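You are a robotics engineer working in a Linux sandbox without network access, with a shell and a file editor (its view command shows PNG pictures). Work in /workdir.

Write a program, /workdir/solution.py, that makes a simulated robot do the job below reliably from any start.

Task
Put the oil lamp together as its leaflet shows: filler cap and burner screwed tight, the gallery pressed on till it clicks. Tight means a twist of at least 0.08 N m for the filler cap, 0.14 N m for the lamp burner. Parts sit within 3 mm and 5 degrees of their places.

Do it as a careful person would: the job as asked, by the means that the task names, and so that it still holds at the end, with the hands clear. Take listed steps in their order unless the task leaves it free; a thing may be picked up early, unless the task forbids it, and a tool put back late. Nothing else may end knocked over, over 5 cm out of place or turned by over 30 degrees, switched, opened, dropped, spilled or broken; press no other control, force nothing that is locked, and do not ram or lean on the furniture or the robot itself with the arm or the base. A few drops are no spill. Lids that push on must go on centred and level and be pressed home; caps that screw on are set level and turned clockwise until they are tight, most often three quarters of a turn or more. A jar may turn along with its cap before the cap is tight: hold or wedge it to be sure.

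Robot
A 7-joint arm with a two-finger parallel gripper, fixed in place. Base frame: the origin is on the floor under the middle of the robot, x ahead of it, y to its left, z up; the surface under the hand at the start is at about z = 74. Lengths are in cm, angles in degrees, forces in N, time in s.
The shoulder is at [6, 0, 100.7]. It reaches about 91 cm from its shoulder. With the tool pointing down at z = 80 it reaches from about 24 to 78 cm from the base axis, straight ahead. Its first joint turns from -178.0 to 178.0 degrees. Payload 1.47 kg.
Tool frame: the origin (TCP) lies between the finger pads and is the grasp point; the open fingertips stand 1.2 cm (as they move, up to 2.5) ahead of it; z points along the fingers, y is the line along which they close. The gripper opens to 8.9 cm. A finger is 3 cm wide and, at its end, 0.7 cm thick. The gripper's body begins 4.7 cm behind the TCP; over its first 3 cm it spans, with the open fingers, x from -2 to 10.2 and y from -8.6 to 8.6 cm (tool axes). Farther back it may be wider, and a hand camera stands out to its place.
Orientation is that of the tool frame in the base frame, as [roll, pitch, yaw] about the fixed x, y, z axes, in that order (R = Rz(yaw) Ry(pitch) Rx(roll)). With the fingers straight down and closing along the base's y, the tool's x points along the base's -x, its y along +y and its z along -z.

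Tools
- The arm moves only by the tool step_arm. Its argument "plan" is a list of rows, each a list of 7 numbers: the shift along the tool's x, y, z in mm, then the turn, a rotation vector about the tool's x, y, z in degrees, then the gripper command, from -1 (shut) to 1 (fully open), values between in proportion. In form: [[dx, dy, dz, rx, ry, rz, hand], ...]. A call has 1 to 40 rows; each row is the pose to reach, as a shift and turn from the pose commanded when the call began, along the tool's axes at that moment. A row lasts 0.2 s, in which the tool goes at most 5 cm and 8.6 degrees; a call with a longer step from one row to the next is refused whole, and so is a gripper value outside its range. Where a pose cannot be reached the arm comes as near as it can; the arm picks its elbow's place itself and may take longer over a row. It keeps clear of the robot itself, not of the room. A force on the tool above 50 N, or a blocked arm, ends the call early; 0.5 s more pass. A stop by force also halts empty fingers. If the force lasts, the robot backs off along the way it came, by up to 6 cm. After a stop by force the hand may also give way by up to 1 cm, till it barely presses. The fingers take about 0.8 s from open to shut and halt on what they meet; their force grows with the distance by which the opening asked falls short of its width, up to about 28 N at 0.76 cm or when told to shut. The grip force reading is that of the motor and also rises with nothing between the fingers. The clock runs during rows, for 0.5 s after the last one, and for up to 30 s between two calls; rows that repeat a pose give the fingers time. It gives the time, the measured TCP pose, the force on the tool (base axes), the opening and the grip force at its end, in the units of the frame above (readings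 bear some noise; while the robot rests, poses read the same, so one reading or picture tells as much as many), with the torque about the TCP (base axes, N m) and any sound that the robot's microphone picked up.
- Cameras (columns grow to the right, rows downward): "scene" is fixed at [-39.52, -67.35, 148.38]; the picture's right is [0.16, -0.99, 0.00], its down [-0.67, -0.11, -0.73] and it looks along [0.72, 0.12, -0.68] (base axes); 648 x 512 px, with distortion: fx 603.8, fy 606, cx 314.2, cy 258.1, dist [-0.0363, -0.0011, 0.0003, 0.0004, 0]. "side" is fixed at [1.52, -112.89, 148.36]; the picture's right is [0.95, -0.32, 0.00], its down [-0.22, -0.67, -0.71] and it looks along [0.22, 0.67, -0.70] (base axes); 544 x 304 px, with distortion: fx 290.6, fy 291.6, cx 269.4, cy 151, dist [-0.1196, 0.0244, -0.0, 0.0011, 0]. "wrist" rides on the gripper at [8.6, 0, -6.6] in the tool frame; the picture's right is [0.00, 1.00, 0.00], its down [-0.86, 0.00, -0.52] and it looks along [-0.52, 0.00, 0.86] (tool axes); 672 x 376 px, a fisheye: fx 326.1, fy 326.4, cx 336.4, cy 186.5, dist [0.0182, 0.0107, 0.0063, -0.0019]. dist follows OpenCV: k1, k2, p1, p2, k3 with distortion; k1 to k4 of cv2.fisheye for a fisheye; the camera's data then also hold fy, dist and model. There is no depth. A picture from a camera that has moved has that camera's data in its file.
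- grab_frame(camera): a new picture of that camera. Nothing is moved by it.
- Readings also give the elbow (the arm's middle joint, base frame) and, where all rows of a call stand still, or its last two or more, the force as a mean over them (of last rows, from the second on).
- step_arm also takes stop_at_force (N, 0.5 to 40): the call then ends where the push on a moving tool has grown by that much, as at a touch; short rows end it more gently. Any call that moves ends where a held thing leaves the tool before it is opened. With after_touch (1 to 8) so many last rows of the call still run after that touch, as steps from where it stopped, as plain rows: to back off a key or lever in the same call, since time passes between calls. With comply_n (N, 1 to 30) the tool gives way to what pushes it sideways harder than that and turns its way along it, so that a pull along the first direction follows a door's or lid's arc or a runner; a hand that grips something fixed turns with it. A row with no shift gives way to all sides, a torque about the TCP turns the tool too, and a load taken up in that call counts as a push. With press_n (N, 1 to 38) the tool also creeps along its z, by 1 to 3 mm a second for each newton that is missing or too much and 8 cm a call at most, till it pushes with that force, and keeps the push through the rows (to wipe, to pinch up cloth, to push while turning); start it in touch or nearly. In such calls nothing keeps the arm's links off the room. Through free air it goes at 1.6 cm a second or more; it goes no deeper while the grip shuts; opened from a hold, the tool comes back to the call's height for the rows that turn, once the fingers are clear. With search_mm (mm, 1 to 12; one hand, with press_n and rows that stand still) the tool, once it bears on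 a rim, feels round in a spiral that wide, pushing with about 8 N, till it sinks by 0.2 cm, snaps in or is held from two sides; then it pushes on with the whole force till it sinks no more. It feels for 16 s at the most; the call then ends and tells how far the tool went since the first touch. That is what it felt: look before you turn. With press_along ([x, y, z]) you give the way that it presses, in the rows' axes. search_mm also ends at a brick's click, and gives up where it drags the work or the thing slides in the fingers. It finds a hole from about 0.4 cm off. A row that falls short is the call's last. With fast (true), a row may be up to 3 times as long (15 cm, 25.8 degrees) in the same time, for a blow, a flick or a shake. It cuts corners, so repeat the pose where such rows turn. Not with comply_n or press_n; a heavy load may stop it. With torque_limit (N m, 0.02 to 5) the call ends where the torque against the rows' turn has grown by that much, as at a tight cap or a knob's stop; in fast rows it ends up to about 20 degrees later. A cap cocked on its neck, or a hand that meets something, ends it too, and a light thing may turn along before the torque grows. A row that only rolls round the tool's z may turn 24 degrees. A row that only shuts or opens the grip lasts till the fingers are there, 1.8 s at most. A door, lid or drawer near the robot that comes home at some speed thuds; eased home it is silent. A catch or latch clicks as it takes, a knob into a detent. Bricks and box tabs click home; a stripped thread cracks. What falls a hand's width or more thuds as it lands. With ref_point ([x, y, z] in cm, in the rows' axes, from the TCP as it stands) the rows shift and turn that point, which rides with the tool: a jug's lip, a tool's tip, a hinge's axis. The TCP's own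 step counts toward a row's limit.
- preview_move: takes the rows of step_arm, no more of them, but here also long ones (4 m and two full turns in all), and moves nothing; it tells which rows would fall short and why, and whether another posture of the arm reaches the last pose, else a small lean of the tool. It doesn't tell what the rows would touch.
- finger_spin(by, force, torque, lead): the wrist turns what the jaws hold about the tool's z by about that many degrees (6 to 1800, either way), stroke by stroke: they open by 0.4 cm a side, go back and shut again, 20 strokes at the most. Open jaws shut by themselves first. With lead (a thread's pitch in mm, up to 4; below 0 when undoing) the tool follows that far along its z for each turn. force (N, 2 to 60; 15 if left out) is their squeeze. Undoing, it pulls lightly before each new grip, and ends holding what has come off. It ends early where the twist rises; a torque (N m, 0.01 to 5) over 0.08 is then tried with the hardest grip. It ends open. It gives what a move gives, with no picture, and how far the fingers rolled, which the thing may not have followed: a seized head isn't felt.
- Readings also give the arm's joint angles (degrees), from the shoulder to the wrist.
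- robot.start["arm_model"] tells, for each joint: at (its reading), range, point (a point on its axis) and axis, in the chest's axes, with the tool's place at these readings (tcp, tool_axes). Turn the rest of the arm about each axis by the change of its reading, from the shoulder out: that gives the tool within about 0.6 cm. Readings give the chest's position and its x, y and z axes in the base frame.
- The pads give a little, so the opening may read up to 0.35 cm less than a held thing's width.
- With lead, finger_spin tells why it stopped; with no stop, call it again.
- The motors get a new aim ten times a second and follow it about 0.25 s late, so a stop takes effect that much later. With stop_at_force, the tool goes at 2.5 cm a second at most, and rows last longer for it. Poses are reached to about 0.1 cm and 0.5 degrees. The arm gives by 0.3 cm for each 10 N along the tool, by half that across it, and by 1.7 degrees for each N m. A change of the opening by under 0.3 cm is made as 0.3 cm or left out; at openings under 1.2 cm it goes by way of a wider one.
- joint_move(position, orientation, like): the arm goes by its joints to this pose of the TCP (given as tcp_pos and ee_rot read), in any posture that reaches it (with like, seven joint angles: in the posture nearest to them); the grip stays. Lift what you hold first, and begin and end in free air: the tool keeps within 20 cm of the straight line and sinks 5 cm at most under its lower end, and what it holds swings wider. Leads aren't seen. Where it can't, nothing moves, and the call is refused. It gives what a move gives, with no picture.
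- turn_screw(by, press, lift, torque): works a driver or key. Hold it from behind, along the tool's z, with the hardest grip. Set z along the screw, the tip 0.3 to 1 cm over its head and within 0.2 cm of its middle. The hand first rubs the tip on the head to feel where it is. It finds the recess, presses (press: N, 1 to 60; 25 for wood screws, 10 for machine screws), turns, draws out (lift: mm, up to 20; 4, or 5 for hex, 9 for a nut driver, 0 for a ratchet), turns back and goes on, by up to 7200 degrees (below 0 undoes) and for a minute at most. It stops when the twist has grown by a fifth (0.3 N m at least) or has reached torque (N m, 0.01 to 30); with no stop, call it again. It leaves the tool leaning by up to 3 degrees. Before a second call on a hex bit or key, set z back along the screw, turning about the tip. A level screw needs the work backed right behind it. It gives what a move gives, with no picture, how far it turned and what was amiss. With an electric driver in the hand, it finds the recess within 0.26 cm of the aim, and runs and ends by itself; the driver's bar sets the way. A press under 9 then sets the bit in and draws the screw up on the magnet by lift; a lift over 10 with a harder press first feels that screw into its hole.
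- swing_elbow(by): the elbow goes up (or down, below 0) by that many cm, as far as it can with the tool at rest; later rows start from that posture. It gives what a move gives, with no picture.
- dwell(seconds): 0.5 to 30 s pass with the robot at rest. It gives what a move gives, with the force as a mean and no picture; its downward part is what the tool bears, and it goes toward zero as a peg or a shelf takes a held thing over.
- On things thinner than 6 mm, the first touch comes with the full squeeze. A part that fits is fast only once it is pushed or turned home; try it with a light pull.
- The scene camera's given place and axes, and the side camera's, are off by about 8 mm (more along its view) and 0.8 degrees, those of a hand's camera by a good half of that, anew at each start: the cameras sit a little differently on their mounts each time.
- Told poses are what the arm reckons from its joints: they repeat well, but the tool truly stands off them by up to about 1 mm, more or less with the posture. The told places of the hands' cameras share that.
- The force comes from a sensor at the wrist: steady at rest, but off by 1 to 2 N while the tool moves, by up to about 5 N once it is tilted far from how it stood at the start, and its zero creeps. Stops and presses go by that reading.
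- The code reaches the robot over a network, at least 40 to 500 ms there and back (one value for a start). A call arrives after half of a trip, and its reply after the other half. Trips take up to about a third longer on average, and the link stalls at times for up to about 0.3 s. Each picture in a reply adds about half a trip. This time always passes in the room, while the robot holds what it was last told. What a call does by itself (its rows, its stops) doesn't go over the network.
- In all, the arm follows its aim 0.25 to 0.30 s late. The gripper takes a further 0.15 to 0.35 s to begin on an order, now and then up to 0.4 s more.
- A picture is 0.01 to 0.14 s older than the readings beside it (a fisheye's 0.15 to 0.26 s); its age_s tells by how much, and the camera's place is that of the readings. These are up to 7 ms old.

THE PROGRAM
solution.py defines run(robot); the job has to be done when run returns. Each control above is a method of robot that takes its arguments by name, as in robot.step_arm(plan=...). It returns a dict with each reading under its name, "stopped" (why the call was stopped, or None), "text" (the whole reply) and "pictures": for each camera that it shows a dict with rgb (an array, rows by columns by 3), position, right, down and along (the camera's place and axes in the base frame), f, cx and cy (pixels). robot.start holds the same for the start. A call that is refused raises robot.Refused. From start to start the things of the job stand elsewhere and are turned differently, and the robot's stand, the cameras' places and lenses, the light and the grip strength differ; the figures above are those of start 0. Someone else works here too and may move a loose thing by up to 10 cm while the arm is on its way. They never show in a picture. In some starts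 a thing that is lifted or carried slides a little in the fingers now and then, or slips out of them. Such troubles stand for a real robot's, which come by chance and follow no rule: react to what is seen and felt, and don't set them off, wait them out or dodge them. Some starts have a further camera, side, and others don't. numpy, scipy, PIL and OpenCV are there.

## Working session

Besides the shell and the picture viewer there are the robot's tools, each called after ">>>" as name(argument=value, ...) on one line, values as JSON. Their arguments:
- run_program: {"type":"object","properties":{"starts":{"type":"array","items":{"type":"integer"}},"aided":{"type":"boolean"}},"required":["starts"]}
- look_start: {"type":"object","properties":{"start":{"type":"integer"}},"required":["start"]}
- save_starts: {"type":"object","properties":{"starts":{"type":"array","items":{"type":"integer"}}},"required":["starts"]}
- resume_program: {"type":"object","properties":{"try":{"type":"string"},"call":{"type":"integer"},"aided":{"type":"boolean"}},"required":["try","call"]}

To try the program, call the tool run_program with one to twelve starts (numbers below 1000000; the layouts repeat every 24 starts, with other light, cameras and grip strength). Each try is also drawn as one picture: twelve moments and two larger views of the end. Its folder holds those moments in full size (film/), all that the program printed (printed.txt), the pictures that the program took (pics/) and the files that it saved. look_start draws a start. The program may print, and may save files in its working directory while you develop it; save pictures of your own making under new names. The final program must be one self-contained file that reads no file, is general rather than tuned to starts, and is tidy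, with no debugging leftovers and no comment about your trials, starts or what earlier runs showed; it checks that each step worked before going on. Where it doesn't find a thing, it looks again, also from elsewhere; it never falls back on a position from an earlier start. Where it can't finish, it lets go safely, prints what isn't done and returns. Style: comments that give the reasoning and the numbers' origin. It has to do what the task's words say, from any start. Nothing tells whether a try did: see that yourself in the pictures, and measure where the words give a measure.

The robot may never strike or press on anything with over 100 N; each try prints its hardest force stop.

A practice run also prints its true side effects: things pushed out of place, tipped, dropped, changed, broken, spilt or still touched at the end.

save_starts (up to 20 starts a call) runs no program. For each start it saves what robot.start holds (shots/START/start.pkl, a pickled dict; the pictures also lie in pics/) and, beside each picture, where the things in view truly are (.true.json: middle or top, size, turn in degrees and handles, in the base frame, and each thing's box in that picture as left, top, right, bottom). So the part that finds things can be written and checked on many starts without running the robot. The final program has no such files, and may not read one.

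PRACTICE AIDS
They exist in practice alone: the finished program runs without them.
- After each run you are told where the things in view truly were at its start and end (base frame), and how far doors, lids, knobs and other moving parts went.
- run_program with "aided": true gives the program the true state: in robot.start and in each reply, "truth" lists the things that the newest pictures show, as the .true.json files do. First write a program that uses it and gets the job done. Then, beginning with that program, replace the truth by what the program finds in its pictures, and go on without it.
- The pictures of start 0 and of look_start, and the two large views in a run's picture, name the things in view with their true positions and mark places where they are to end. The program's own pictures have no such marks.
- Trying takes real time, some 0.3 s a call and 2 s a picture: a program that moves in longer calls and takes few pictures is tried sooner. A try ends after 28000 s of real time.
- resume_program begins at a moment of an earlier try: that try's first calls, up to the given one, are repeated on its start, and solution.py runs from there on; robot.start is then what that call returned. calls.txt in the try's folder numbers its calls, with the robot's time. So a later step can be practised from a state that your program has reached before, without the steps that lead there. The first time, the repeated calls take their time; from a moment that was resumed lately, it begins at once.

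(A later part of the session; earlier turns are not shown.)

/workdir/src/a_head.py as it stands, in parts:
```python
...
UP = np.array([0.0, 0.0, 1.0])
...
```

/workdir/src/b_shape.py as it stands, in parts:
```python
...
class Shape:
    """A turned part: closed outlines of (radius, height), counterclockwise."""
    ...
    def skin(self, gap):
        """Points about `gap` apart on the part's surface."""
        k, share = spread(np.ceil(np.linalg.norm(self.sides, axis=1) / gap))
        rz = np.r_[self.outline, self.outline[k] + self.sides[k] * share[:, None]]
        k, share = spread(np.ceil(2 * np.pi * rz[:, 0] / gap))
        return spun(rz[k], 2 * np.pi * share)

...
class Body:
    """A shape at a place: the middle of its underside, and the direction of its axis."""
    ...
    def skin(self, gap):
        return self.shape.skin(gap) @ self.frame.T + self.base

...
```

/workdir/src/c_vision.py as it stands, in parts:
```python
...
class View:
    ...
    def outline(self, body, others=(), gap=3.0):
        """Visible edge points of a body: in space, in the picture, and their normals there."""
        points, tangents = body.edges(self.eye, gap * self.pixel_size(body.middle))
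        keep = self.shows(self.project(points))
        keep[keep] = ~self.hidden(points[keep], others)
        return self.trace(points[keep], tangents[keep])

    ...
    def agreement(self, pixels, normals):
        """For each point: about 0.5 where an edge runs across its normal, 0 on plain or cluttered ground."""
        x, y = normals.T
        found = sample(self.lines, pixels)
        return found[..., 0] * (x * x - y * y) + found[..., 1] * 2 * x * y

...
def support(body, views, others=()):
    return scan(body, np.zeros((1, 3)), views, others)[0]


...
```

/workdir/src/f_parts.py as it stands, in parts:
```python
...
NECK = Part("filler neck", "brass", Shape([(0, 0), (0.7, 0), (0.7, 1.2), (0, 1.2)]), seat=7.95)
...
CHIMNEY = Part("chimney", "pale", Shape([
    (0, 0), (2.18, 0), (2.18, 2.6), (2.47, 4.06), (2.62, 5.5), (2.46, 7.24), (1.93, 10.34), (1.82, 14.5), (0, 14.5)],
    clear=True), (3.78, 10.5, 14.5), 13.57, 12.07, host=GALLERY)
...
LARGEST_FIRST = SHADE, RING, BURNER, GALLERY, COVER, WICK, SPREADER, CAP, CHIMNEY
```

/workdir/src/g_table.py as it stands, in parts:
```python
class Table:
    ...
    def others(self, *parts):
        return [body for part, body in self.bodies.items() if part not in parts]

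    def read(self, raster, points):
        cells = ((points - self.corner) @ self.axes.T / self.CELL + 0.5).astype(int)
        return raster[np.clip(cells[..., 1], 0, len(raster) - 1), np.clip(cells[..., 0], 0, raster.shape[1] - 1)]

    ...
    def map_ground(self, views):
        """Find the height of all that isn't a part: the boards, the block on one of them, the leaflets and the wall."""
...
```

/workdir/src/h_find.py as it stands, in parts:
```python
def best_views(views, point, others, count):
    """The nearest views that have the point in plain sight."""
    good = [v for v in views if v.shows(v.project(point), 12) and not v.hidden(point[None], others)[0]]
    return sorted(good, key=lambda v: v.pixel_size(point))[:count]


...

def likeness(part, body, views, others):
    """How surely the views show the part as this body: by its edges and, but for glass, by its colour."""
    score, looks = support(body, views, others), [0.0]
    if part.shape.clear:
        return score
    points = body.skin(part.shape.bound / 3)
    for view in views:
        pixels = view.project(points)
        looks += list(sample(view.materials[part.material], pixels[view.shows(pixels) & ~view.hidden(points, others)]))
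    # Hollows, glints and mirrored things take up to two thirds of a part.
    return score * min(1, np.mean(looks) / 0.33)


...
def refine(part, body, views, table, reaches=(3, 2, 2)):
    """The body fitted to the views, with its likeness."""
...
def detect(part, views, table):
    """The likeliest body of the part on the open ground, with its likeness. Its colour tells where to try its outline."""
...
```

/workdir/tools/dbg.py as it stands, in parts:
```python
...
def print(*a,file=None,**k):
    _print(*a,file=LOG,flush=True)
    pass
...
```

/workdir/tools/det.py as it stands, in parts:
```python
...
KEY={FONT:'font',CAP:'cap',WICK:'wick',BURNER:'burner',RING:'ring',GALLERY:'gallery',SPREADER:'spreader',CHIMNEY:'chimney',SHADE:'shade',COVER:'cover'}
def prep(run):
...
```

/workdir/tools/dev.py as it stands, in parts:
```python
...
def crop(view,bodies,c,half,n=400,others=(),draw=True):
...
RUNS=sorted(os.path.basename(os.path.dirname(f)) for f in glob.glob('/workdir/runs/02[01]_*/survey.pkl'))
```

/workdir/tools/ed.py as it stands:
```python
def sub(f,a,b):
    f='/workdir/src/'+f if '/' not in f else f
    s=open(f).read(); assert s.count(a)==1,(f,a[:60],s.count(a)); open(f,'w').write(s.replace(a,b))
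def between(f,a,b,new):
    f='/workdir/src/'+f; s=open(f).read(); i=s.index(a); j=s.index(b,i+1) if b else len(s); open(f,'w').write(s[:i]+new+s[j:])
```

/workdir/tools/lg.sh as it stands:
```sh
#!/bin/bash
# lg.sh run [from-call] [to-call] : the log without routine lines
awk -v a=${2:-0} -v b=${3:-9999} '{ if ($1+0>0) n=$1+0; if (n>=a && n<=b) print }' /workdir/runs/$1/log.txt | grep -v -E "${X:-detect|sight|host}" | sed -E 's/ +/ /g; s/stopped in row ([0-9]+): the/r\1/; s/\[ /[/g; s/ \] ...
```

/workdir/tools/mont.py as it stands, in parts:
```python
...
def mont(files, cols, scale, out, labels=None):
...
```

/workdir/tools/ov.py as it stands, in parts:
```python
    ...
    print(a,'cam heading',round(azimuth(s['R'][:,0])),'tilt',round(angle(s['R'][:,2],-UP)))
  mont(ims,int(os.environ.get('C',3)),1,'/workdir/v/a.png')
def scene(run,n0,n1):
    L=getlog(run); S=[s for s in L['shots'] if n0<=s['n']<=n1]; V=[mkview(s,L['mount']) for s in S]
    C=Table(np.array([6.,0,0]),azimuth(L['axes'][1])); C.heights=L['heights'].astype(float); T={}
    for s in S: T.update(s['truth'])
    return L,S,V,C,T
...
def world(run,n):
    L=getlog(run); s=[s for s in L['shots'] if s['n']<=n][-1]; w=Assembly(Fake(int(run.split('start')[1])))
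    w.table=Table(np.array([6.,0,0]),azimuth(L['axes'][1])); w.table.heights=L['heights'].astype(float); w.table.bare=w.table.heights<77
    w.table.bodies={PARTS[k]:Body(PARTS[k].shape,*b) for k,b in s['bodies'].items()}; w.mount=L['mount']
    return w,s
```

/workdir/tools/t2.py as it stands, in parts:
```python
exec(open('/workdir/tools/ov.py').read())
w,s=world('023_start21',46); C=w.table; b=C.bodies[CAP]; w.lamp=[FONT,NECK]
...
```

>>> run_program(starts=[1,3,10,21], aided=true)

```text
start 1: the program ran to its end; ended at 744 s after 425 calls; force stops 0; side effects: lamp gallery is still touched; picture: runs/025_start1/film.png
truly, at the start (base frame, cm): lamp font middle [65.9, -4.7, 80.8], turned -162.0 degrees; tube wick middle [73.4, 13.8, 77.0], turned 68.0 degrees; shade ring middle [71.1, 29.6, 75.9], turned 86.0 degrees; flame spreader middle [51.7, 22.6, 76.7], turned 163.0 degrees; lamp chimney middle [51.3, -37.4, 82.2], turned 69.0 degrees; lamp shade middle [71.3, -25.5, 79.5], turned -20.0 degrees; dust cover middle [67.2, -42.6, 76.4], turned 97.0 degrees; filler cap middle [57.5, 26.0, 75.9], turned 156.0 degrees; lamp burner middle [51.8, 33.6, 77.3], turned 118.0 degrees; chimney gallery middle [64.7, 14.2, 76.5], turned -81.0 degrees; burner board middle [62.6, 23.2, 75.3], turned -95.0 degrees
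truly, at the end (base frame, cm): lamp font middle [65.8, -4.7, 80.8], turned -163.0 degrees; tube wick middle [65.8, -4.7, 85.8], turned 45.0 degrees; shade ring middle [65.8, -4.8, 85.1], turned 34.0 degrees; flame spreader middle [51.7, 22.6, 76.7], turned 163.0 degrees; lamp chimney middle [51.3, -37.4, 82.2], turned 69.0 degrees; lamp shade middle [71.3, -25.5, 79.5], turned -20.0 degrees; dust cover middle [67.2, -42.6, 76.4], turned 97.0 degrees; filler cap middle [61.3, -6.1, 83.1], turned -170.0 degrees; lamp burner middle [65.8, -4.7, 85.0], turned 83.0 degrees; chimney gallery middle [65.8, -4.7, 86.1], turned -91.0 degrees; shade board middle [63.7, -32.2, 74.5], turned -93.0 degrees; burner board middle [62.6, 23.2, 75.3], turned -95.0 degrees; treat puzzle leaflet middle [91.9, 20.0, 87.3], turned -90.0 degrees; oil lamp leaflet middle [91.5, -31.5, 87.3], turned -89.0 degrees

start 3: the program ran to its end; ended at 790 s after 443 calls; force stops 0; side effects: lamp gallery is still touched; picture: runs/025_start3/film.png
truly, at the start (base frame, cm): lamp font middle [45.3, -52.1, 80.8], turned -36.0 degrees; tube wick middle [56.8, -23.8, 77.0], turned 16.0 degrees; shade ring middle [72.5, -24.9, 75.9], turned -57.0 degrees; flame spreader middle [64.2, -39.1, 76.7], turned -47.0 degrees; lamp chimney middle [8.0, -67.5, 82.2], turned 33.0 degrees; lamp shade middle [27.1, -73.0, 79.5], turned -136.0 degrees; dust cover middle [17.5, -57.4, 76.4], turned -103.0 degrees; filler cap middle [63.0, -17.2, 75.9], turned 166.0 degrees; lamp burner middle [48.1, -27.5, 77.3], turned -24.0 degrees; chimney gallery middle [58.6, -37.9, 76.5], turned -35.0 degrees; shade board middle [23.4, -67.9, 74.5], turned -129.0 degrees
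truly, at the end (base frame, cm): lamp font middle [45.4, -52.1, 80.8], turned -35.0 degrees; tube wick middle [45.4, -52.1, 85.8], turned 0.0 degrees; shade ring middle [45.4, -52.1, 85.1], turned -60.0 degrees; flame spreader middle [64.2, -39.1, 76.7], turned -47.0 degrees; lamp chimney middle [8.0, -67.5, 82.2], turned 33.0 degrees; lamp shade middle [27.1, -73.0, 79.5], turned -136.0 degrees; dust cover middle [17.5, -57.4, 76.4], turned -103.0 degrees; filler cap middle [49.2, -54.8, 83.1], turned 154.0 degrees; lamp burner middle [45.4, -52.1, 85.0], turned -37.0 degrees; chimney gallery middle [45.4, -52.1, 86.1], turned -45.0 degrees; shade board middle [23.4, -67.9, 74.5], turned -129.0 degrees; burner board middle [62.6, -29.3, 75.3], turned -130.0 degrees; treat puzzle leaflet middle [79.1, -50.8, 87.3], turned -135.0 degrees; oil lamp leaflet middle [40.6, -88.3, 87.3], turned -134.0 degrees

start 10: the program ran to its end; ended at 856 s after 520 calls; force stops 0; side effects: none; picture: runs/025_start10/film.png
truly, at the start (base frame, cm): lamp font middle [66.7, -2.2, 80.8], turned -88.0 degrees; tube wick middle [77.0, 12.1, 77.0], turned 27.0 degrees; shade ring middle [69.0, 25.5, 75.9], turned -90.0 degrees; flame spreader middle [58.1, 32.3, 76.7], turned 8.0 degrees; lamp chimney middle [56.5, -38.2, 82.2], turned 22.0 degrees; lamp shade middle [58.1, -22.0, 79.5], turned 121.0 degrees; dust cover middle [70.7, -35.5, 76.4], turned 173.0 degrees; filler cap middle [54.3, 33.2, 75.9], turned -1.0 degrees; lamp burner middle [52.9, 14.0, 77.3], turned 75.0 degrees; chimney gallery middle [56.1, 22.7, 76.5], turned 135.0 degrees; burner board middle [64.5, 20.0, 75.3], turned -90.0 degrees
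truly, at the end (base frame, cm): lamp font middle [66.7, -2.3, 80.8], turned -89.0 degrees; tube wick middle [66.7, -2.3, 85.8], turned 14.0 degrees; shade ring middle [66.7, -2.3, 85.1], turned -122.0 degrees; flame spreader middle [66.8, -2.2, 87.7], turned -9.0 degrees; lamp chimney middle [56.5, -38.2, 82.2], turned 22.0 degrees; lamp shade middle [58.1, -22.0, 79.5], turned 121.0 degrees; dust cover middle [70.7, -35.5, 76.4], turned 173.0 degrees; filler cap middle [66.8, -7.0, 83.1], turned 81.0 degrees; lamp burner middle [66.7, -2.3, 85.0], turned 66.0 degrees; chimney gallery middle [66.7, -2.3, 86.1], turned 122.0 degrees; burner board middle [64.5, 20.0, 75.3], turned -90.0 degrees; treat puzzle leaflet middle [91.9, 20.0, 87.3], turned -90.0 degrees

start 21: the program ran to its end; ended at 145 s after 78 calls; force stops 0; side effects: lamp filler is still touched; picture: runs/025_start21/film.png
truly, at the start (base frame, cm): lamp font middle [35.3, -53.9, 80.8], turned -139.0 degrees; tube wick middle [60.4, -44.5, 77.0], turned 24.0 degrees; shade ring middle [67.5, -32.3, 75.9], turned 3.0 degrees; flame spreader middle [56.9, -40.3, 76.7], turned 102.0 degrees; lamp chimney middle [6.2, -71.2, 82.2], turned -128.0 degrees; lamp shade middle [26.1, -71.4, 79.5], turned -107.0 degrees; dust cover middle [11.0, -64.0, 76.4], turned -26.0 degrees; filler cap middle [42.5, -28.1, 74.9], turned 113.0 degrees; lamp burner middle [47.9, -35.3, 77.3], turned 128.0 degrees; chimney gallery middle [50.6, -45.4, 76.5], turned -147.0 degrees; burner board middle [55.9, -38.0, 75.3], turned -139.0 degrees
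truly, at the end (base frame, cm): lamp font middle [35.3, -53.9, 80.8], turned -139.0 degrees; tube wick middle [60.4, -44.5, 77.0], turned 24.0 degrees; shade ring middle [67.5, -32.3, 75.9], turned 3.0 degrees; flame spreader middle [56.9, -40.3, 76.7], turned 102.0 degrees; lamp chimney middle [6.2, -71.2, 82.2], turned -128.0 degrees; lamp shade middle [26.1, -71.4, 79.5], turned -107.0 degrees; dust cover middle [11.0, -64.0, 76.4], turned -26.0 degrees; filler cap middle [42.5, -28.1, 82.8], turned 114.0 degrees; lamp burner middle [47.9, -35.3, 77.3], turned 128.0 degrees; chimney gallery middle [50.6, -45.4, 76.5], turned -147.0 degrees; burner board middle [55.9, -38.0, 75.3], turned -139.0 degrees; treat puzzle leaflet middle [72.1, -57.9, 87.3], turned -135.0 degrees
```

```bash
cd /workdir; X="detect|sight|host|inch" tools/lg.sh 025_start1; echo; tools/lg.sh 025_start21 | tail -14
```

```text
 44 62s font font e[-0.02 0.02 -0.03] tilt 0/0 yaw -162.0 0.39 -162.06 0.24 [0.07 -0.28 0.01 -0. 0. 0.]
 44 62s plan cap True 10.00 [-0.14 0. 2.98] 10.00
 49 99s hover cap e[-0.08 -0.08 -0.] tilt 0/0 0.33
 52 105s grip cap 0.00
filler cap: the fingers didn't close on it as planned
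 97 171s font font e[0. 0.01 -0.02] tilt 0/0 yaw -162.0 0.39 -160.60 0.20 [0.07 -0.28 0.01 -0. 0. 0.]
 97 171s plan cap True 10.00 [-0.14 0. 2.98] 10.00
102 187s hover cap e[-0.11 -0.05 0.] tilt 0/0 0.35
105 193s grip cap 2.21
107 196s held cap e[-0.1 -0.08 -0.01] tilt 0/0 T[-0.06 0.11 0.] 0.39 [-0.03 0.08 -0.01] 0.52
112 203s held cap e[-0.02 -0.11 0.07] tilt 1/0 T[-0.01 0.11 -0.07] 0.31 [0.06 -0.01 0.] 0.51
115 207s held cap e[-0.03 -0.09 -0.02] tilt 0/1 T[-0.04 0.09 0.02] 0.30 [-0.03 -0.04 -0.] 0.25
117 210s lower cap e[-0.06 -0.06 -0.04] tilt 0/0 -0.14 [0. 0. -2.] r5 force on
120 214s sits cap e[-0.04 -0.07 0.07] tilt 1/0 0.26 [0.01 0.02 -0.13] 1.02
127 228s stroke cap 90.12 90 0.02 [-0.02 0.09 -0.08] [-0.4 0.9 2.8] 
131 236s stroke cap 90.32 90 0.01 [0. 0.12 -0.04] [-0.6 1.5 2.8] 
135 244s stroke cap 90.42 90 0.00 [0.03 0.06 0.02] [-0.3 0.6 3.1] 
139 252s stroke cap 90.12 90 0.01 [0.04 0.09 -0.08] [-1. 1.2 2.6] 
143 260s stroke cap 89.92 90 0.01 [0.05 0.1 -0.04] [0.3 1.9 3.4] 
147 269s stroke cap 90.02 90 0.00 [-0.11 0.08 -0.21] [2.3 2.2 0.9] 
151 276s stroke cap 90.32 90 0.01 [0.06 0.11 0.06] [0.3 0.7 3.4] 
155 284s stroke cap 78.22 90 -0.09 [-0.08 0.15 -0.07] [0.3 -0.4 0.4] r7 torque grew by the amount as 
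161 293s stroke cap 8.52 90 0.12 [0.04 -0.02 -0.02] [-2.6 0.3 8.6] 
164 297s sits cap e[-0.03 -0.08 -0.01] tilt 1/0 0.29 [-0. 0.07 -0.01] 0.52
164 297s plan wick True 0.00 [0. 0. 3.79] 0.00
170 308s hover wick e[-0.04 -0.06 0.] tilt 0/0 0.43
173 314s grip wick 2.28
175 316s held wick e[-0.07 -0.12 0.05] tilt 0/0 T[-0.1 0.09 -0.05] 0.30 [0.03 0.05 0.] 0.13
179 321s held wick e[-0.15 -0.11 -0.] tilt 0/0 T[-0.15 0.11 0.] 0.37 [-0.07 0.04 -0.] 0.12
182 325s held wick e[-0.06 -0.06 -0.04] tilt 0/0 T[-0.06 0.06 0.04] 0.37 [0.03 -0.01 0.] 0.05
184 330s lower wick e[-0.06 -0.13 -0.02] tilt 0/0 -0.02 [-0.7 0.2 0.1] r17 force o
187 334s sits wick e[0.02 -0.12 0.07] tilt 0/0 0.43 [0.02 0.04 0.07] 0.48
200 356s inspect burner e[-0.02 -0. 0.04] tilt 0/0 0.38
200 356s plan burner True 0.00 [0. 0. 4.43] 0.00
204 366s hover burner e[-0.05 -0.04 0.03] tilt 0/0 0.35
207 372s grip burner 2.92
209 374s held burner e[-0.04 -0.07 0.01] tilt 0/0 T[-0.08 0.03 -0.01] 0.28 [-0.02 0.05 0.] 0.25
214 381s held burner e[-0.06 -0.07 0.04] tilt 0/0 T[-0.06 0.07 -0.04] 0.26 [-0.02 0. -0.01] 0.30
217 385s held burner e[-0.12 -0.02 0.03] tilt 0/0 T[-0.12 0.02 -0.03] 0.24 [-0.02 -0.01 0.] 0.07
219 391s lower burner e[-0.12 -0.01 -0.03] tilt 0/2 0.29 [-0.6 0.4 -1.1] r14 force o
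220 393s ease burner e[-0.14 -0.05 0.] tilt 0/0 0.02 [-2.3 0.3 3.6] 
223 397s sits burner e[-0.07 -0.05 0.03] tilt 0/0 0.21 [-0.08 0. 0.05] 0.33
230 412s stroke burner 170.05 170 0.00 [-0.04 0.09 -0.12] [1.3 1.9 2.2] 
234 422s stroke burner 170.15 170 0.04 [0.06 0.07 -0.06] [-0.8 1.5 3.] 
238 432s stroke burner 169.85 170 0.03 [0.04 0.06 -0.08] [0.5 1.9 2.9] 
242 442s stroke burner 170.05 170 0.03 [0.08 0.08 -0.1] [-0.4 1.5 3.2] 
246 452s stroke burner 170.35 170 0.01 [0.07 0.01 -0.11] [-0.1 1.2 3.2] 
250 461s stroke burner 170.25 170 -0.02 [0.05 0.02 -0.04] [1.1 1.5 1.7] 
254 470s stroke burner 51.45 170 -0.19 [0.04 0.04 -0.04] [-1.2 0.3 0.3] r6 torque grew by the amount as 
260 479s stroke burner 8.15 170 0.23 [0.03 0.03 -0.09] [-3.1 1. 9.2] 
263 483s sits burner e[-0.06 -0.08 -0.01] tilt 1/0 0.28 [-0.01 -0.03 -0.01] 0.69
263 483s plan ring True 0.00 [0. 6.77 3.59] 0.00
269 493s hover ring e[0.01 -0.06 0.08] tilt 0/0 0.37
272 499s grip ring 0.31
274 501s held ring e[0.05 -0.1 0.15] tilt 1/1 T[-0.05 0.1 -0.15] 0.31 [-0.01 -0.06 0.01] 1.15
279 508s held ring e[-0.14 -0.18 -0.09] tilt 2/4 T[-0.14 0.18 0.09] 0.30 [-0.17 -0.02 0.88] 2.33
281 510s held ring e[-0.07 -0.14 -0.01] tilt 1/1 T[-0.07 0.14 0.02] 0.34 [0.03 -0.03 -0.06] 0.98
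283 516s lower ring e[-0.13 -0.04 -0.6] tilt 0/4 -0.42 [-0.4 1.3 0.7] 
286 520s sits ring e[-0.08 -0.03 -0.06] tilt 0/0 0.35 [-0. -0.05 -0.07] 0.29
286 520s plan gallery True 0.00 [0. 0. 3.32] 0.00
291 528s hover gallery e[-0.05 -0.03 -0.02] tilt 0/0 0.39
294 535s grip gallery 5.07
 stopped 295 r5 held thing left the tool; the commanded pose is now the measured one
gallery: it slipped out of the fingers
338 601s font font e[0.06 0.05 -0.02] tilt 0/0 yaw -163.0 0.26 -161.99 0.05 [0.07 -0.28 0.01 -0. 0. 0.]
338 601s plan gallery True 0.00 [0. 0. 3.32] 0.00
344 611s hover gallery e[-0.11 -0.08 -0.02] tilt 0/0 0.38
347 617s grip gallery 5.07
349 619s held gallery e[-0.08 -0.12 -0.] tilt 1/0 T[-0.1 0.11 0.] 0.35 [-0. 0.06 0.02] 1.07
354 627s held gallery e[-0.13 -0.05 -0.05] tilt 0/1 T[-0.13 0.05 0.05] 0.34 [-0.04 0. 0.01] 0.26
357 631s held gallery e[-0.12 -0.11 -0.07] tilt 0/1 T[-0.12 0.11 0.07] 0.31 [-0.01 -0.02 0.] 0.10
359 636s lower gallery e[-0.15 -0.04 -0.06] tilt 0/1 -0.25 [-0.6 0.5 0.3] r13 force o
362 640s sits gallery e[-0.08 -0.05 -0.05] tilt 0/0 0.32 [0.03 0.04 -0.24] 0.48
368 651s press gallery 10 [0.08 -0.01 -0.2] [-2.9 1. 9.1] 
369 653s press gallery 16 [0.07 -0.01 -0.22] [-2. 0.4 14.7] 
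 heard snap
370 656s press gallery 22 [0.05 -0. -0.29] [-3. 0.8 22.1] snap
 stopped 371 r3 held thing left the tool; the commanded pose is now the measured one
gallery: it slipped out of the fingers
414 721s font font e[0.06 0.05 -0.02] tilt 0/0 yaw -163.0 0.25 -161.99 0.08 [0.07 -0.28 0.01 -0. 0. 0.]
420 733s press gallery 10 [0.03 -0.03 -0.31] [-2.5 0.9 8.7] 
421 736s press gallery 16 [0.1 -0.12 -0.28] [0.6 0.1 15.1] 
422 738s press gallery 22 [0.17 -0.17 -0.34] [-1.6 -0.2 21.8] 
423 740s press gallery 27 [0.19 -0.19 -0.37] [-1.9 -0.1 26.2] 
424 742s press gallery 31 [0.18 -0.22 -0.42] [-0.1 -0.2 30.7] 
 stopped 425 r6 held thing left the tool; the commanded pose is now the measured one
gallery: it slipped out of the fingers
['gallery', 'flame spreader', 'chimney', 'shade', 'dust cover']
END 425 calls 81 pics 666 s real 62 cpu

 47 59s font font e[-0.09 -0.01 -0.03] tilt 0/0 yaw -139.0 0.36 -139.60 0.35 [0.21 0.25 -0.48 0. -0. -0.01]
 62 109s inspect cap e[-0.07 -0.03 0.01] tilt 180/180 0.35
 62 109s plan cap False -120.00 [-0.11 0. 1.8] 60.00
 69 135s hover cap e[0.08 -0.12 0.] tilt 180/180 0.31
 72 140s grip cap 2.20
 74 141s held cap e[-0.04 -0.28 0.72] tilt 173/180 T[0.5 0.15 -0.56] 0.26 [0.51 0.03 -0.54] 7.37
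filler cap: it can't be put there as it lies in the fingers
 76 143s held cap e[-0.01 -0.28 0.64] tilt 174/180 T[0.45 0.17 -0.51] 0.25 [-0.05 0.01 0.] 1.84
filler cap: it can't be put there as it lies in the fingers
 78 145s held cap e[-0.06 -0.27 0.74] tilt 174/180 T[0.52 0.13 -0.58] 0.26 [0.02 -0.01 0.] 0.36
filler cap: it can't be put there as it lies in the fingers
['filler cap', 'wick', 'burner', 'shade ring', 'gallery', 'flame spreader', 'chimney', 'shade', 'dust cover']
END 78 calls 20 pics 168 s real 47 cpu
```

```bash
cd /workdir; X="detect|sight|host|inch|stroke|held" tools/lg.sh 025_start3 | cut -c1-110; echo; X="detect|sight|host|inch|stroke|held|hover|grip" tools/lg.sh 025_start10 | cut -c1-110
```

```text
 45 68s font font e[0.04 -0.07 -0.03] tilt 0/0 yaw -36.0 0.37 -36.59 0.25 [0.03 0.62 -0.03 0. -0. 0.]
 45 68s plan cap True 10.00 [-0.54 0. 2.98] 10.00
 51 108s hover cap e[-0.08 -0.01 -0.] tilt 0/0 0.32
 54 114s grip cap 2.16
 65 129s lower cap e[-0.05 -0.06 -0.01] tilt 0/0 -0.11 [-0.2 0.3 0.8] r5 force on
 68 133s sits cap e[-0.09 -0.05 -0.14] tilt 1/0 0.18 [-0.03 0.06 -0.24] 0.85
113 220s sits cap e[-0.1 -0.08 -0.01] tilt 1/0 0.18 [0.04 0.05 -0.01] 1.03
113 220s plan wick True 0.00 [0. 0. 3.79] 0.00
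117 230s hover wick e[-0.14 -0.1 0.] tilt 0/0 0.43
120 236s grip wick 2.24
131 251s lower wick e[-0.16 0.04 0.03] tilt 0/1 3.73 [-0.4 0.3 0.4] r4 force on
135 256s lower wick e[-0.17 -0.06 0.09] tilt 0/0 3.69 [-0.3 0. -0.1] r4 force on
139 264s lower wick e[-0.12 -0.06 0.07] tilt 0/1 0.07 [-0.2 0.2 0.8] r17 force o
142 268s sits wick e[-0.07 -0.11 0.12] tilt 0/0 0.43 [-0.03 0.02 0.12] 0.44
154 289s inspect burner e[-0. -0.09 0.18] tilt 0/0 0.38
154 289s plan burner True 0.00 [0. 0. 4.43] 0.31
158 299s hover burner e[-0.07 -0.09 0.18] tilt 1/0 0.35
161 306s grip burner 2.97
 heard thud
burner: it slipped out of the fingers
207 375s font font e[0. -0.18 -0.02] tilt 0/0 yaw -36.0 0.34 -36.77 0.02 [0.03 0.62 -0.03 0. -0. 0.]
207 375s plan burner True 0.00 [0. 0. 4.43] 0.00
211 387s hover burner e[-0.04 -0.05 0.03] tilt 0/0 0.35
214 394s grip burner 2.97
226 411s lower burner e[-0.13 0.05 0.06] tilt 0/1 3.28 [-0.5 -0.1 -0.3] r3 force on
230 416s lower burner e[-0.06 0.1 -0.02] tilt 0/2 3.20 [-0.3 0. -0.8] r4 force on
234 422s lower burner e[-0.13 0.02 0.01] tilt 0/0 0.53 [-0.4 -0.6 -0.2] r13 force o
235 426s ease burner e[-0.1 0.11 -0.] tilt 0/0 0.01 [0.4 -1.1 2.9] 
238 429s sits burner e[-0.09 0.02 0.08] tilt 1/0 0.21 [-0.04 0.07 0.1] 0.51
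279 519s sits burner e[-0.05 -0.08 0.13] tilt 1/0 0.24 [0.02 -0. 0.13] 0.70
279 519s plan ring True 0.00 [0. -6.77 3.59] 0.00
285 529s hover ring e[-0.02 -0.06 0.09] tilt 0/0 0.33
288 535s grip ring 0.35
300 554s lower ring e[-0.09 -0.1 0.08] tilt 0/1 0.07 [0. 0. -0.2] r15 force o
303 558s sits ring e[-0.07 -0.07 0.04] tilt 0/0 0.33 [0. -0.03 0.03] 0.08
303 558s plan gallery True 0.00 [0. 0. 3.32] 0.00
308 566s hover gallery e[-0.15 -0.04 -0.02] tilt 0/0 0.37
311 573s grip gallery 5.08
323 592s lower gallery e[-0.14 0.06 0.02] tilt 0/0 -0.18 [-0.3 0.2 0.5] r13 force o
326 595s sits gallery e[-0.07 -0.03 0.02] tilt 0/0 0.33 [0.07 -0.04 -0.18] 0.37
332 606s press gallery 10 [0.03 -0.06 -0.16] [-2.1 1.9 10.2] 
333 608s press gallery 16 [0.03 -0.04 -0.19] [-0.5 0.9 15.2] 
 heard snap
334 611s press gallery 22 [0.02 -0.01 -0.28] [-2.8 2.5 24.1] snap
gallery: it slipped out of the fingers
378 676s font font e[0.07 -0.14 -0.02] tilt 0/0 yaw -35.0 0.27 -36.28 0.08 [0.03 0.62 -0.03 0. -0. 0.]
384 688s press gallery 10 [0.03 -0.01 -0.28] [-2. 2.1 10.2] 
385 691s press gallery 16 [0.05 0.01 -0.3] [-0.2 0.4 14.2] 
386 693s press gallery 22 [0.07 -0.07 -0.32] [-1.2 1.3 22.1] 
387 695s press gallery 27 [0.07 -0.09 -0.33] [-0.9 0.3 26.4] 
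gallery: it slipped out of the fingers
431 764s font font e[-0.01 -0.06 -0.02] tilt 0/0 yaw -35.0 0.26 -36.28 0.05 [0.03 0.62 -0.03 0. -0. 0.]
437 776s press gallery 10 [0.06 -0.07 -0.26] [-1.9 2. 10.1] 
438 779s press gallery 16 [0.07 -0.14 -0.39] [-1.1 0.2 14.1] 
439 781s press gallery 22 [0.11 -0.2 -0.34] [-2. 1.5 22.5] 
440 783s press gallery 27 [0.12 -0.24 -0.36] [-1.1 1. 27.5] 
441 785s press gallery 31 [0.13 -0.25 -0.37] [-0.7 0.5 30.6] 
442 788s press gallery 35 [0.1 -0.2 -0.58] [0. -0.6 31.6] 
gallery: it slipped out of the fingers
['gallery', 'flame spreader', 'chimney', 'shade', 'dust cover']
END 443 calls 85 pics 730 s real 62 cpu

 47 66s font font e[0. 0. -0.03] tilt 0/0 yaw -88.0 0.36 -88.28 0.38 [0.07 0.18 0.74 -0. -0. 0.]
 64 121s inspect cap e[0. 0.09 0.03] tilt 1/0 0.36
 64 121s plan cap True 10.00 [-0.14 0. 2.98] 9.80
 84 152s lower cap e[0.02 0.05 0.05] tilt 0/0 -0.15 [0.2 -0.3 0.1] r5 force on
 87 155s sits cap e[0.04 0.06 -0.18] tilt 0/0 0.30 [0.01 -0.04 -0.28] 0.30
135 240s sits cap e[-0.11 0.12 -0.12] tilt 1/0 0.21 [-0.05 -0.03 -0.12] 0.95
153 266s inspect wick e[-0.01 0.02 0.02] tilt 1/0 0.44
153 266s plan wick True 10.00 [-0.52 0. 3.75] 10.40
173 296s lower wick e[-0.06 -0.09 -0.08] tilt 0/0 3.62 [-0.2 0. -0.6] r4 force on
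177 303s lower wick e[-0.02 0.04 -0.03] tilt 0/0 -0.03 [-0.2 0.3 0.5] r17 force o
180 306s sits wick e[0.06 -0.06 0.1] tilt 0/0 0.42 [0.07 -0. 0.1] 0.38
180 306s plan burner True 0.00 [0. 0. 4.43] 0.00
201 340s lower burner e[-0.04 0.05 -0.] tilt 0/1 3.32 [-0.5 0.5 -0.7] r3 force on
205 346s lower burner e[0.01 0.04 0.03] tilt 0/2 0.45 [-0.4 0.2 -1.9] r14 force o
206 349s ease burner e[-0.04 0.08 0.01] tilt 1/0 0.03 [-0.2 -0.3 3.5] 
209 353s sits burner e[0.03 0.05 0.09] tilt 0/0 0.18 [-0.04 -0.02 0.11] 0.45
248 432s sits burner e[0.08 0.02 -0.02] tilt 1/0 0.24 [-0.01 -0.03 -0.02] 0.51
248 432s plan ring True 0.00 [0. 6.77 3.59] 0.00
269 466s lower ring e[-0.03 -0. -0.11] tilt 0/2 -0.02 [-0.7 0.2 -0.3] r15 force o
272 469s sits ring e[-0. -0.03 -0.01] tilt 0/0 0.36 [-0.02 -0.01 -0.02] 0.34
272 469s plan gallery True 0.00 [0. 0. 3.32] 0.00
gallery: it is no longer where it was seen
318 532s font font e[0.15 0.09 -0.02] tilt 0/0 yaw -89.0 0.24 -88.88 0.04 [0.07 0.18 0.74 -0. -0. 0.]
318 532s plan gallery True 0.00 [0. 0. 3.32] 0.00
339 576s lower gallery e[-0.13 -0.07 -0.05] tilt 0/0 2.25 [-0.3 0. -0.8] r4 force on
343 580s lower gallery e[-0.17 0. -0.1] tilt 0/1 2.21 [0.2 0.2 -1.3] r4 force on
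347 586s lower gallery e[-0.16 0.07 -0.05] tilt 0/2 -0.25 [-0.1 0.2 0.3] r13 force o
350 590s sits gallery e[-0.04 -0.05 -0.05] tilt 1/0 0.31 [0.01 0.05 -0.25] 0.63
356 600s press gallery 10 [0.07 0.03 -0.17] [-2.1 0.9 9.4] 
357 601s press gallery 16 [0.08 0.02 -0.22] [-2.5 0. 16.] 
 heard snap
358 603s press gallery 22 [0.03 0.01 -0.32] [-2.7 0.7 22.3] snap
360 605s sits gallery e[0.02 0.04 -0.06] tilt 1/0 0.33 [0.04 0.02 -0.05] 0.72
360 605s plan spreader True 0.00 [0. 0. 4.53] 0.00
380 649s lower spreader e[-0.01 -0.02 0.01] tilt 0/0 0.01 [-0.2 0.2 0.3] r9 force on
383 652s sits spreader e[0.01 -0.01 0.17] tilt 1/0 0.25 [0.09 0.03 0.17] 0.59
394 670s inspect chimney e[22.89 65.46 -6.59] tilt 84/0 0.13
394 670s plan chimney True -70.00 [12.69 0. 6.98] 20.25
chimney: the fingers didn't close on it as planned
446 748s font font e[0.15 0.11 -0.02] tilt 0/0 yaw -89.0 0.23 -88.82 0.07 [0.07 0.18 0.74 -0. -0. 0.]
461 770s inspect chimney e[23.13 64.98 -7.17] tilt 82/0 0.16
chimney: the hand can't get at it
504 833s font font e[0.03 0.1 -0.02] tilt 0/0 yaw -89.0 0.23 -88.82 0.04 [0.07 0.18 0.74 -0. -0. 0.]
520 856s inspect chimney e[23.2 64.97 -7.36] tilt 81/0 0.16
chimney: the hand can't get at it
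['chimney', 'shade', 'dust cover']
END 520 calls 103 pics 776 s real 110 cpu
```

```bash
cd /workdir; grep -h "detect" runs/025_start10/log.txt | cut -c1-100 | head -12; cat > tools/t3.py <<'E'
exec(open('/workdir/tools/ov.py').read())
run=sys.argv[1]; L,S,V,C,T=scene(run,0,int(sys.argv[2])); w,s=world(run,int(sys.argv[2])+8); C.bodies=w.table.bodies; C.bodies.pop(CHIMNEY,None)
t=T['lamp chimney']; b=Body(CHIMNEY.shape,np.array(t['centre'])-UP*7.25); oth=C.others(CHIMNEY)
print(len(V),refine(CHIMNEY,b,V,C)[0],refine(CHIMNEY,b,V,C)[1].middle,t['centre'])
bv=best_views(V,b.middle,oth,6); print([round(support(b,[v],oth),2) for v in bv],[V.index(v) for v in bv])
print([V.index(v) for v in best_views(V,np.r_[b.base[:2],76],oth,4)])
mont([crop(v,[b],b.middle,10,n=330,others=oth,draw=k%2==0) for k,v in enumerate(bv)],3,1,'/workdir/v/a.png')
E
export OMP_NUM_THREADS=1 OPENBLAS_NUM_THREADS=1; python3 tools/t3.py 025_start10 47
```

```text
 47   66s detect shade e[0.05 0.07 0.01] tilt 0/0 0.39
 47   66s detect ring e[0.02 0.12 0.09] tilt 0/0 0.37
 47   66s detect burner e[0.04 0.06 0.03] tilt 0/0 0.37
 47   66s detect gallery e[ 0.01  0.1  -0.02] tilt 0/0 0.38
 47   66s detect cover e[0.07 0.   0.  ] tilt 0/0 0.31
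 47   66s detect wick e[0.03 0.06 0.07] tilt 0/0 0.49
 47   66s detect spreader e[-0.01  0.16  0.  ] tilt 0/0 0.34
 47   66s detect cap e[ 0.02  0.19 -0.11] tilt 14/0 0.40
 47   66s detect chimney e[-32.92  20.69  -5.4 ] tilt 85/0 0.18
318  532s detect gallery e[ 0.04  0.06 -0.02] tilt 0/0 0.38
318  532s detect chimney e[22.53 65.54 -5.79] tilt 85/0 0.18
13 0.17775167081155416 [ 56.502 -38.133  82.25 ] [56.5, -38.2, 82.2]
[np.float64(0.15), np.float64(0.18), np.float64(0.24), np.float64(0.09), np.float64(0.18), np.float64(0.11)] [7, 8, 6, 5, 4, 3]
[7, 8, 6, 5]
```

View /workdir/v/a.png

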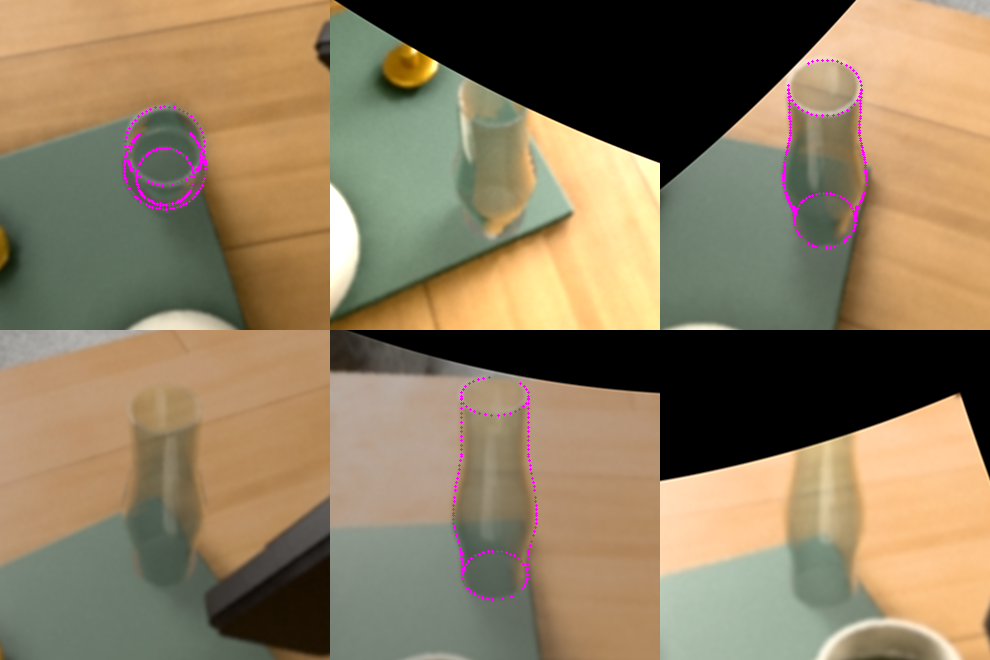

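```bash
cd /workdir; cat tools/det.py | head -40; ls runs | grep -E "^02[1-5]" | tr '\n' ' '
```

```text
exec(open('/workdir/tools/dev.py').read())
KEY={FONT:'font',CAP:'cap',WICK:'wick',BURNER:'burner',RING:'ring',GALLERY:'gallery',SPREADER:'spreader',CHIMNEY:'chimney',SHADE:'shade',COVER:'cover'}
def prep(run):
    d=load(run); T=d['T']; V=[mkview(s) for s in d['shots']]
    f=np.r_[T['font']['centre'][:2],74]
    m,B=calibrate(np.zeros(6),[Body(FONT.shape,f+[.4,-.3,0])],V,(12,8,5,3),False)
    m,B=calibrate(m,B,V,(5,3,2,2),True)
    a,b=(np.array(T[k]['centre']) for k in ('shade board','burner board'))
    C=Table(np.array([6.,0,0]),np.degrees(np.arctan2(*(b-a)[1::-1]))-90); C.bodies[FONT]=B[0]
    return d,T,V,B[0],C
021_start13 021_start14 021_start17 021_start18 021_start21 021_start22 021_start23 021_start24 021_start28 021_start29 021_start33 022_start1 023_start0 023_start1 023_start21 023_start5 024_start1 025_start1 025_start10 025_start21 025_start3 
```

```bash
cd /workdir; cat tools/det1.py; python3 - <<'E'
import sys; sys.path.insert(0,'/workdir/tools')
from ed import *
sub('h_find.py','''    score, looks = support(body, views, others), [0.0]
    if part.shape.clear:
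        return score
    points = body.skin(part.shape.bound / 3)
''','''    if part.shape.clear:
        return glass_likeness(body, views, others)
    score, looks, points = support(body, views, others), [0.0], body.skin(part.shape.bound / 3)
''')
sub('h_find.py','def likeness(','''def glass_likeness(body, views, others):
    """Glass has faint edges all round, where a chance match has one strong line: its weakest quarter counts most."""
    totals, counts = np.zeros(4), np.full(4, 5.0)
    for view in views:
        points, pixels, normals = view.outline(body, others)
        offsets = points - body.middle
        quarter = 2 * (offsets @ body.axis > 0) + (offsets @ np.cross(body.axis, body.middle - view.eye) > 0)
        totals += np.bincount(quarter, np.minimum(view.agreement(pixels, normals), 0.35), 4)
        counts += np.bincount(quarter, minlength=4)
    return np.sort(totals / counts) @ [0.6, 0.4, 0.2, 0]


def likeness(''')
E
cat > tools/t4.py <<'E'
exec(open('/workdir/tools/det.py').read())
from multiprocessing import Pool
def one(run):
    d,T,V,F,C=prep(run); C.map_ground(V[:9]); t0=time.time()
    for p in LARGEST_FIRST[:-1]:
        t=T.get(KEY[p])
        if t and t['tilt']<1: C.bodies[p]=Body(p.shape,np.array(t['centre'])-UP*p.shape.height/2)
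    s,b=detect(CHIMNEY,V,C); t1=time.time()-t0; e=np.linalg.norm(b.middle-T['chimney']['centre'])
    C.bodies[NECK]=Body(Shape([(0,0),(4,0),(4,15),(0,15)],clear=True),b.base,b.axis)
    object.__setattr__(CHIMNEY,'x',0)
    s2,b2=detect(CHIMNEY,V,C)
    return f"{run[9:]}: {s:.2f} e{e:.1f} t{b.tilt:.0f} {t1:.0f}s | false {s2:.2f} t{b2.tilt:.0f}"
with Pool(2) as P: print(*P.map(one,[r for r in RUNS if r.startswith('021')]),sep='\n')
E
export OMP_NUM_THREADS=1 OPENBLAS_NUM_THREADS=1; time python3 tools/t4.py;  python3 tools/t3.py 025_start10 47
```

```text
exec(open('/workdir/tools/det.py').read())
def one(run):
    d,T,V,font,C=prep(run); C.map_ground(V); out=run[4:]+' '
    for p in (SHADE,RING,BURNER,GALLERY,COVER,WICK,SPREADER,CAP,CHIMNEY):
        t=time.time(); s,b=detect(p,V,C)
        tr=T[KEY[p]]
        if b is None: out+=f'{KEY[p]} NONE | '; continue
        e=np.linalg.norm(b.middle-tr['centre']); ea=angle(b.axis,UP)-tr['tilt']
        if p is WICK: ea=min(abs(ea),abs(180-angle(b.axis,UP)-tr['tilt']))
        out+=f"{KEY[p][:3]} {s:.2f}"+(f" t{tr['tilt']:.0f}" if tr['tilt'] else '')+(f' E{e:.1f}/{ea:.0f}' if e>0.3 or abs(ea)>4 else '')+f' {time.time()-t:.0f}s|'
        C.bodies[p]=b
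    im=cv2.cvtColor(np.clip((C.heights-TABLE)*30,0,255).astype(np.uint8),cv2.COLOR_GRAY2BGR)
    for k,t in T.items():
        if 'leaflet' in k:
            c=(np.array(t['centre'])-C.corner)@C.axes.T/C.CELL; cv2.circle(im,(int(c[0]),int(c[1]-6/C.CELL)),3,(0,0,255),-1)
    return out,im[::-1,::-1].copy()
from multiprocessing import Pool
cv2.setNumThreads(1)
runs=[r for r in RUNS if any(a in r for a in sys.argv[1:])]
with Pool(2) as P: R=P.map(one,runs,1)
for o,_ in R: print(o)
mont([h for _,h in R],4,0.8,'v/a.png')
13: 0.26 e0.1 t0 4s | false 0.11 t94
14: 0.22 e0.2 t0 4s | false 0.12 t86
17: 0.24 e0.2 t0 4s | false 0.06 t0
18: 0.17 e0.1 t0 8s | false 0.09 t86
21: 0.22 e0.1 t0 4s | false 0.05 t0
22: 0.26 e0.1 t0 4s | false 0.07 t95
23: 0.20 e0.1 t0 4s | false 0.14 t94
24: 0.11 e0.2 t94 9s | false 0.10 t85
28: 0.18 e0.2 t0 8s | false 0.11 t30
29: 0.22 e0.1 t0 3s | false 0.11 t27
33: 0.26 e0.2 t0 3s | false 0.07 t27
13 0.17178772709691342 [ 56.502 -38.133  82.25 ] [56.5, -38.2, 82.2]
[np.float64(0.15), np.float64(0.18), np.float64(0.24), np.float64(0.09), np.float64(0.18), np.float64(0.11)] [7, 8, 6, 5, 4, 3]
[7, 8, 6, 5]
real	1m18.012s
user	2m26.756s
sys	0m0.891s
```

```bash
cd /workdir; cat > tools/t5.py <<'E'
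exec(open('/workdir/tools/det.py').read())
from multiprocessing import Pool
def one(a):
    run,false=a
    d,T,V,F,C=prep(run); C.map_ground(V[:9])
    for p in LARGEST_FIRST[:-1]:
        t=T.get(KEY[p])
        if t and t['tilt']<1: C.bodies[p]=Body(p.shape,np.array(t['centre'])-UP*p.shape.height/2)
    s,b=detect(CHIMNEY,V,C)
    if false:
        C.bodies[NECK]=Body(Shape([(0,0),(4,0),(4,15),(0,15)],clear=True),b.base,b.axis); s,b=detect(CHIMNEY,V,C)
    bv=best_views(V,b.middle,C.others(),6)[:4]
    return [crop(v,[b],b.middle,9,n=240,draw=k%2==0) for k,v in enumerate(bv)]
with Pool(2) as P: mont(sum(P.map(one,[('021_start24',0),('021_start24',1),('021_start23',1),('021_start14',1)]),[]),4,1,'v/a.png')
E
export OMP_NUM_THREADS=1 OPENBLAS_NUM_THREADS=1; python3 tools/t5.py
```

```text
(no output)
```

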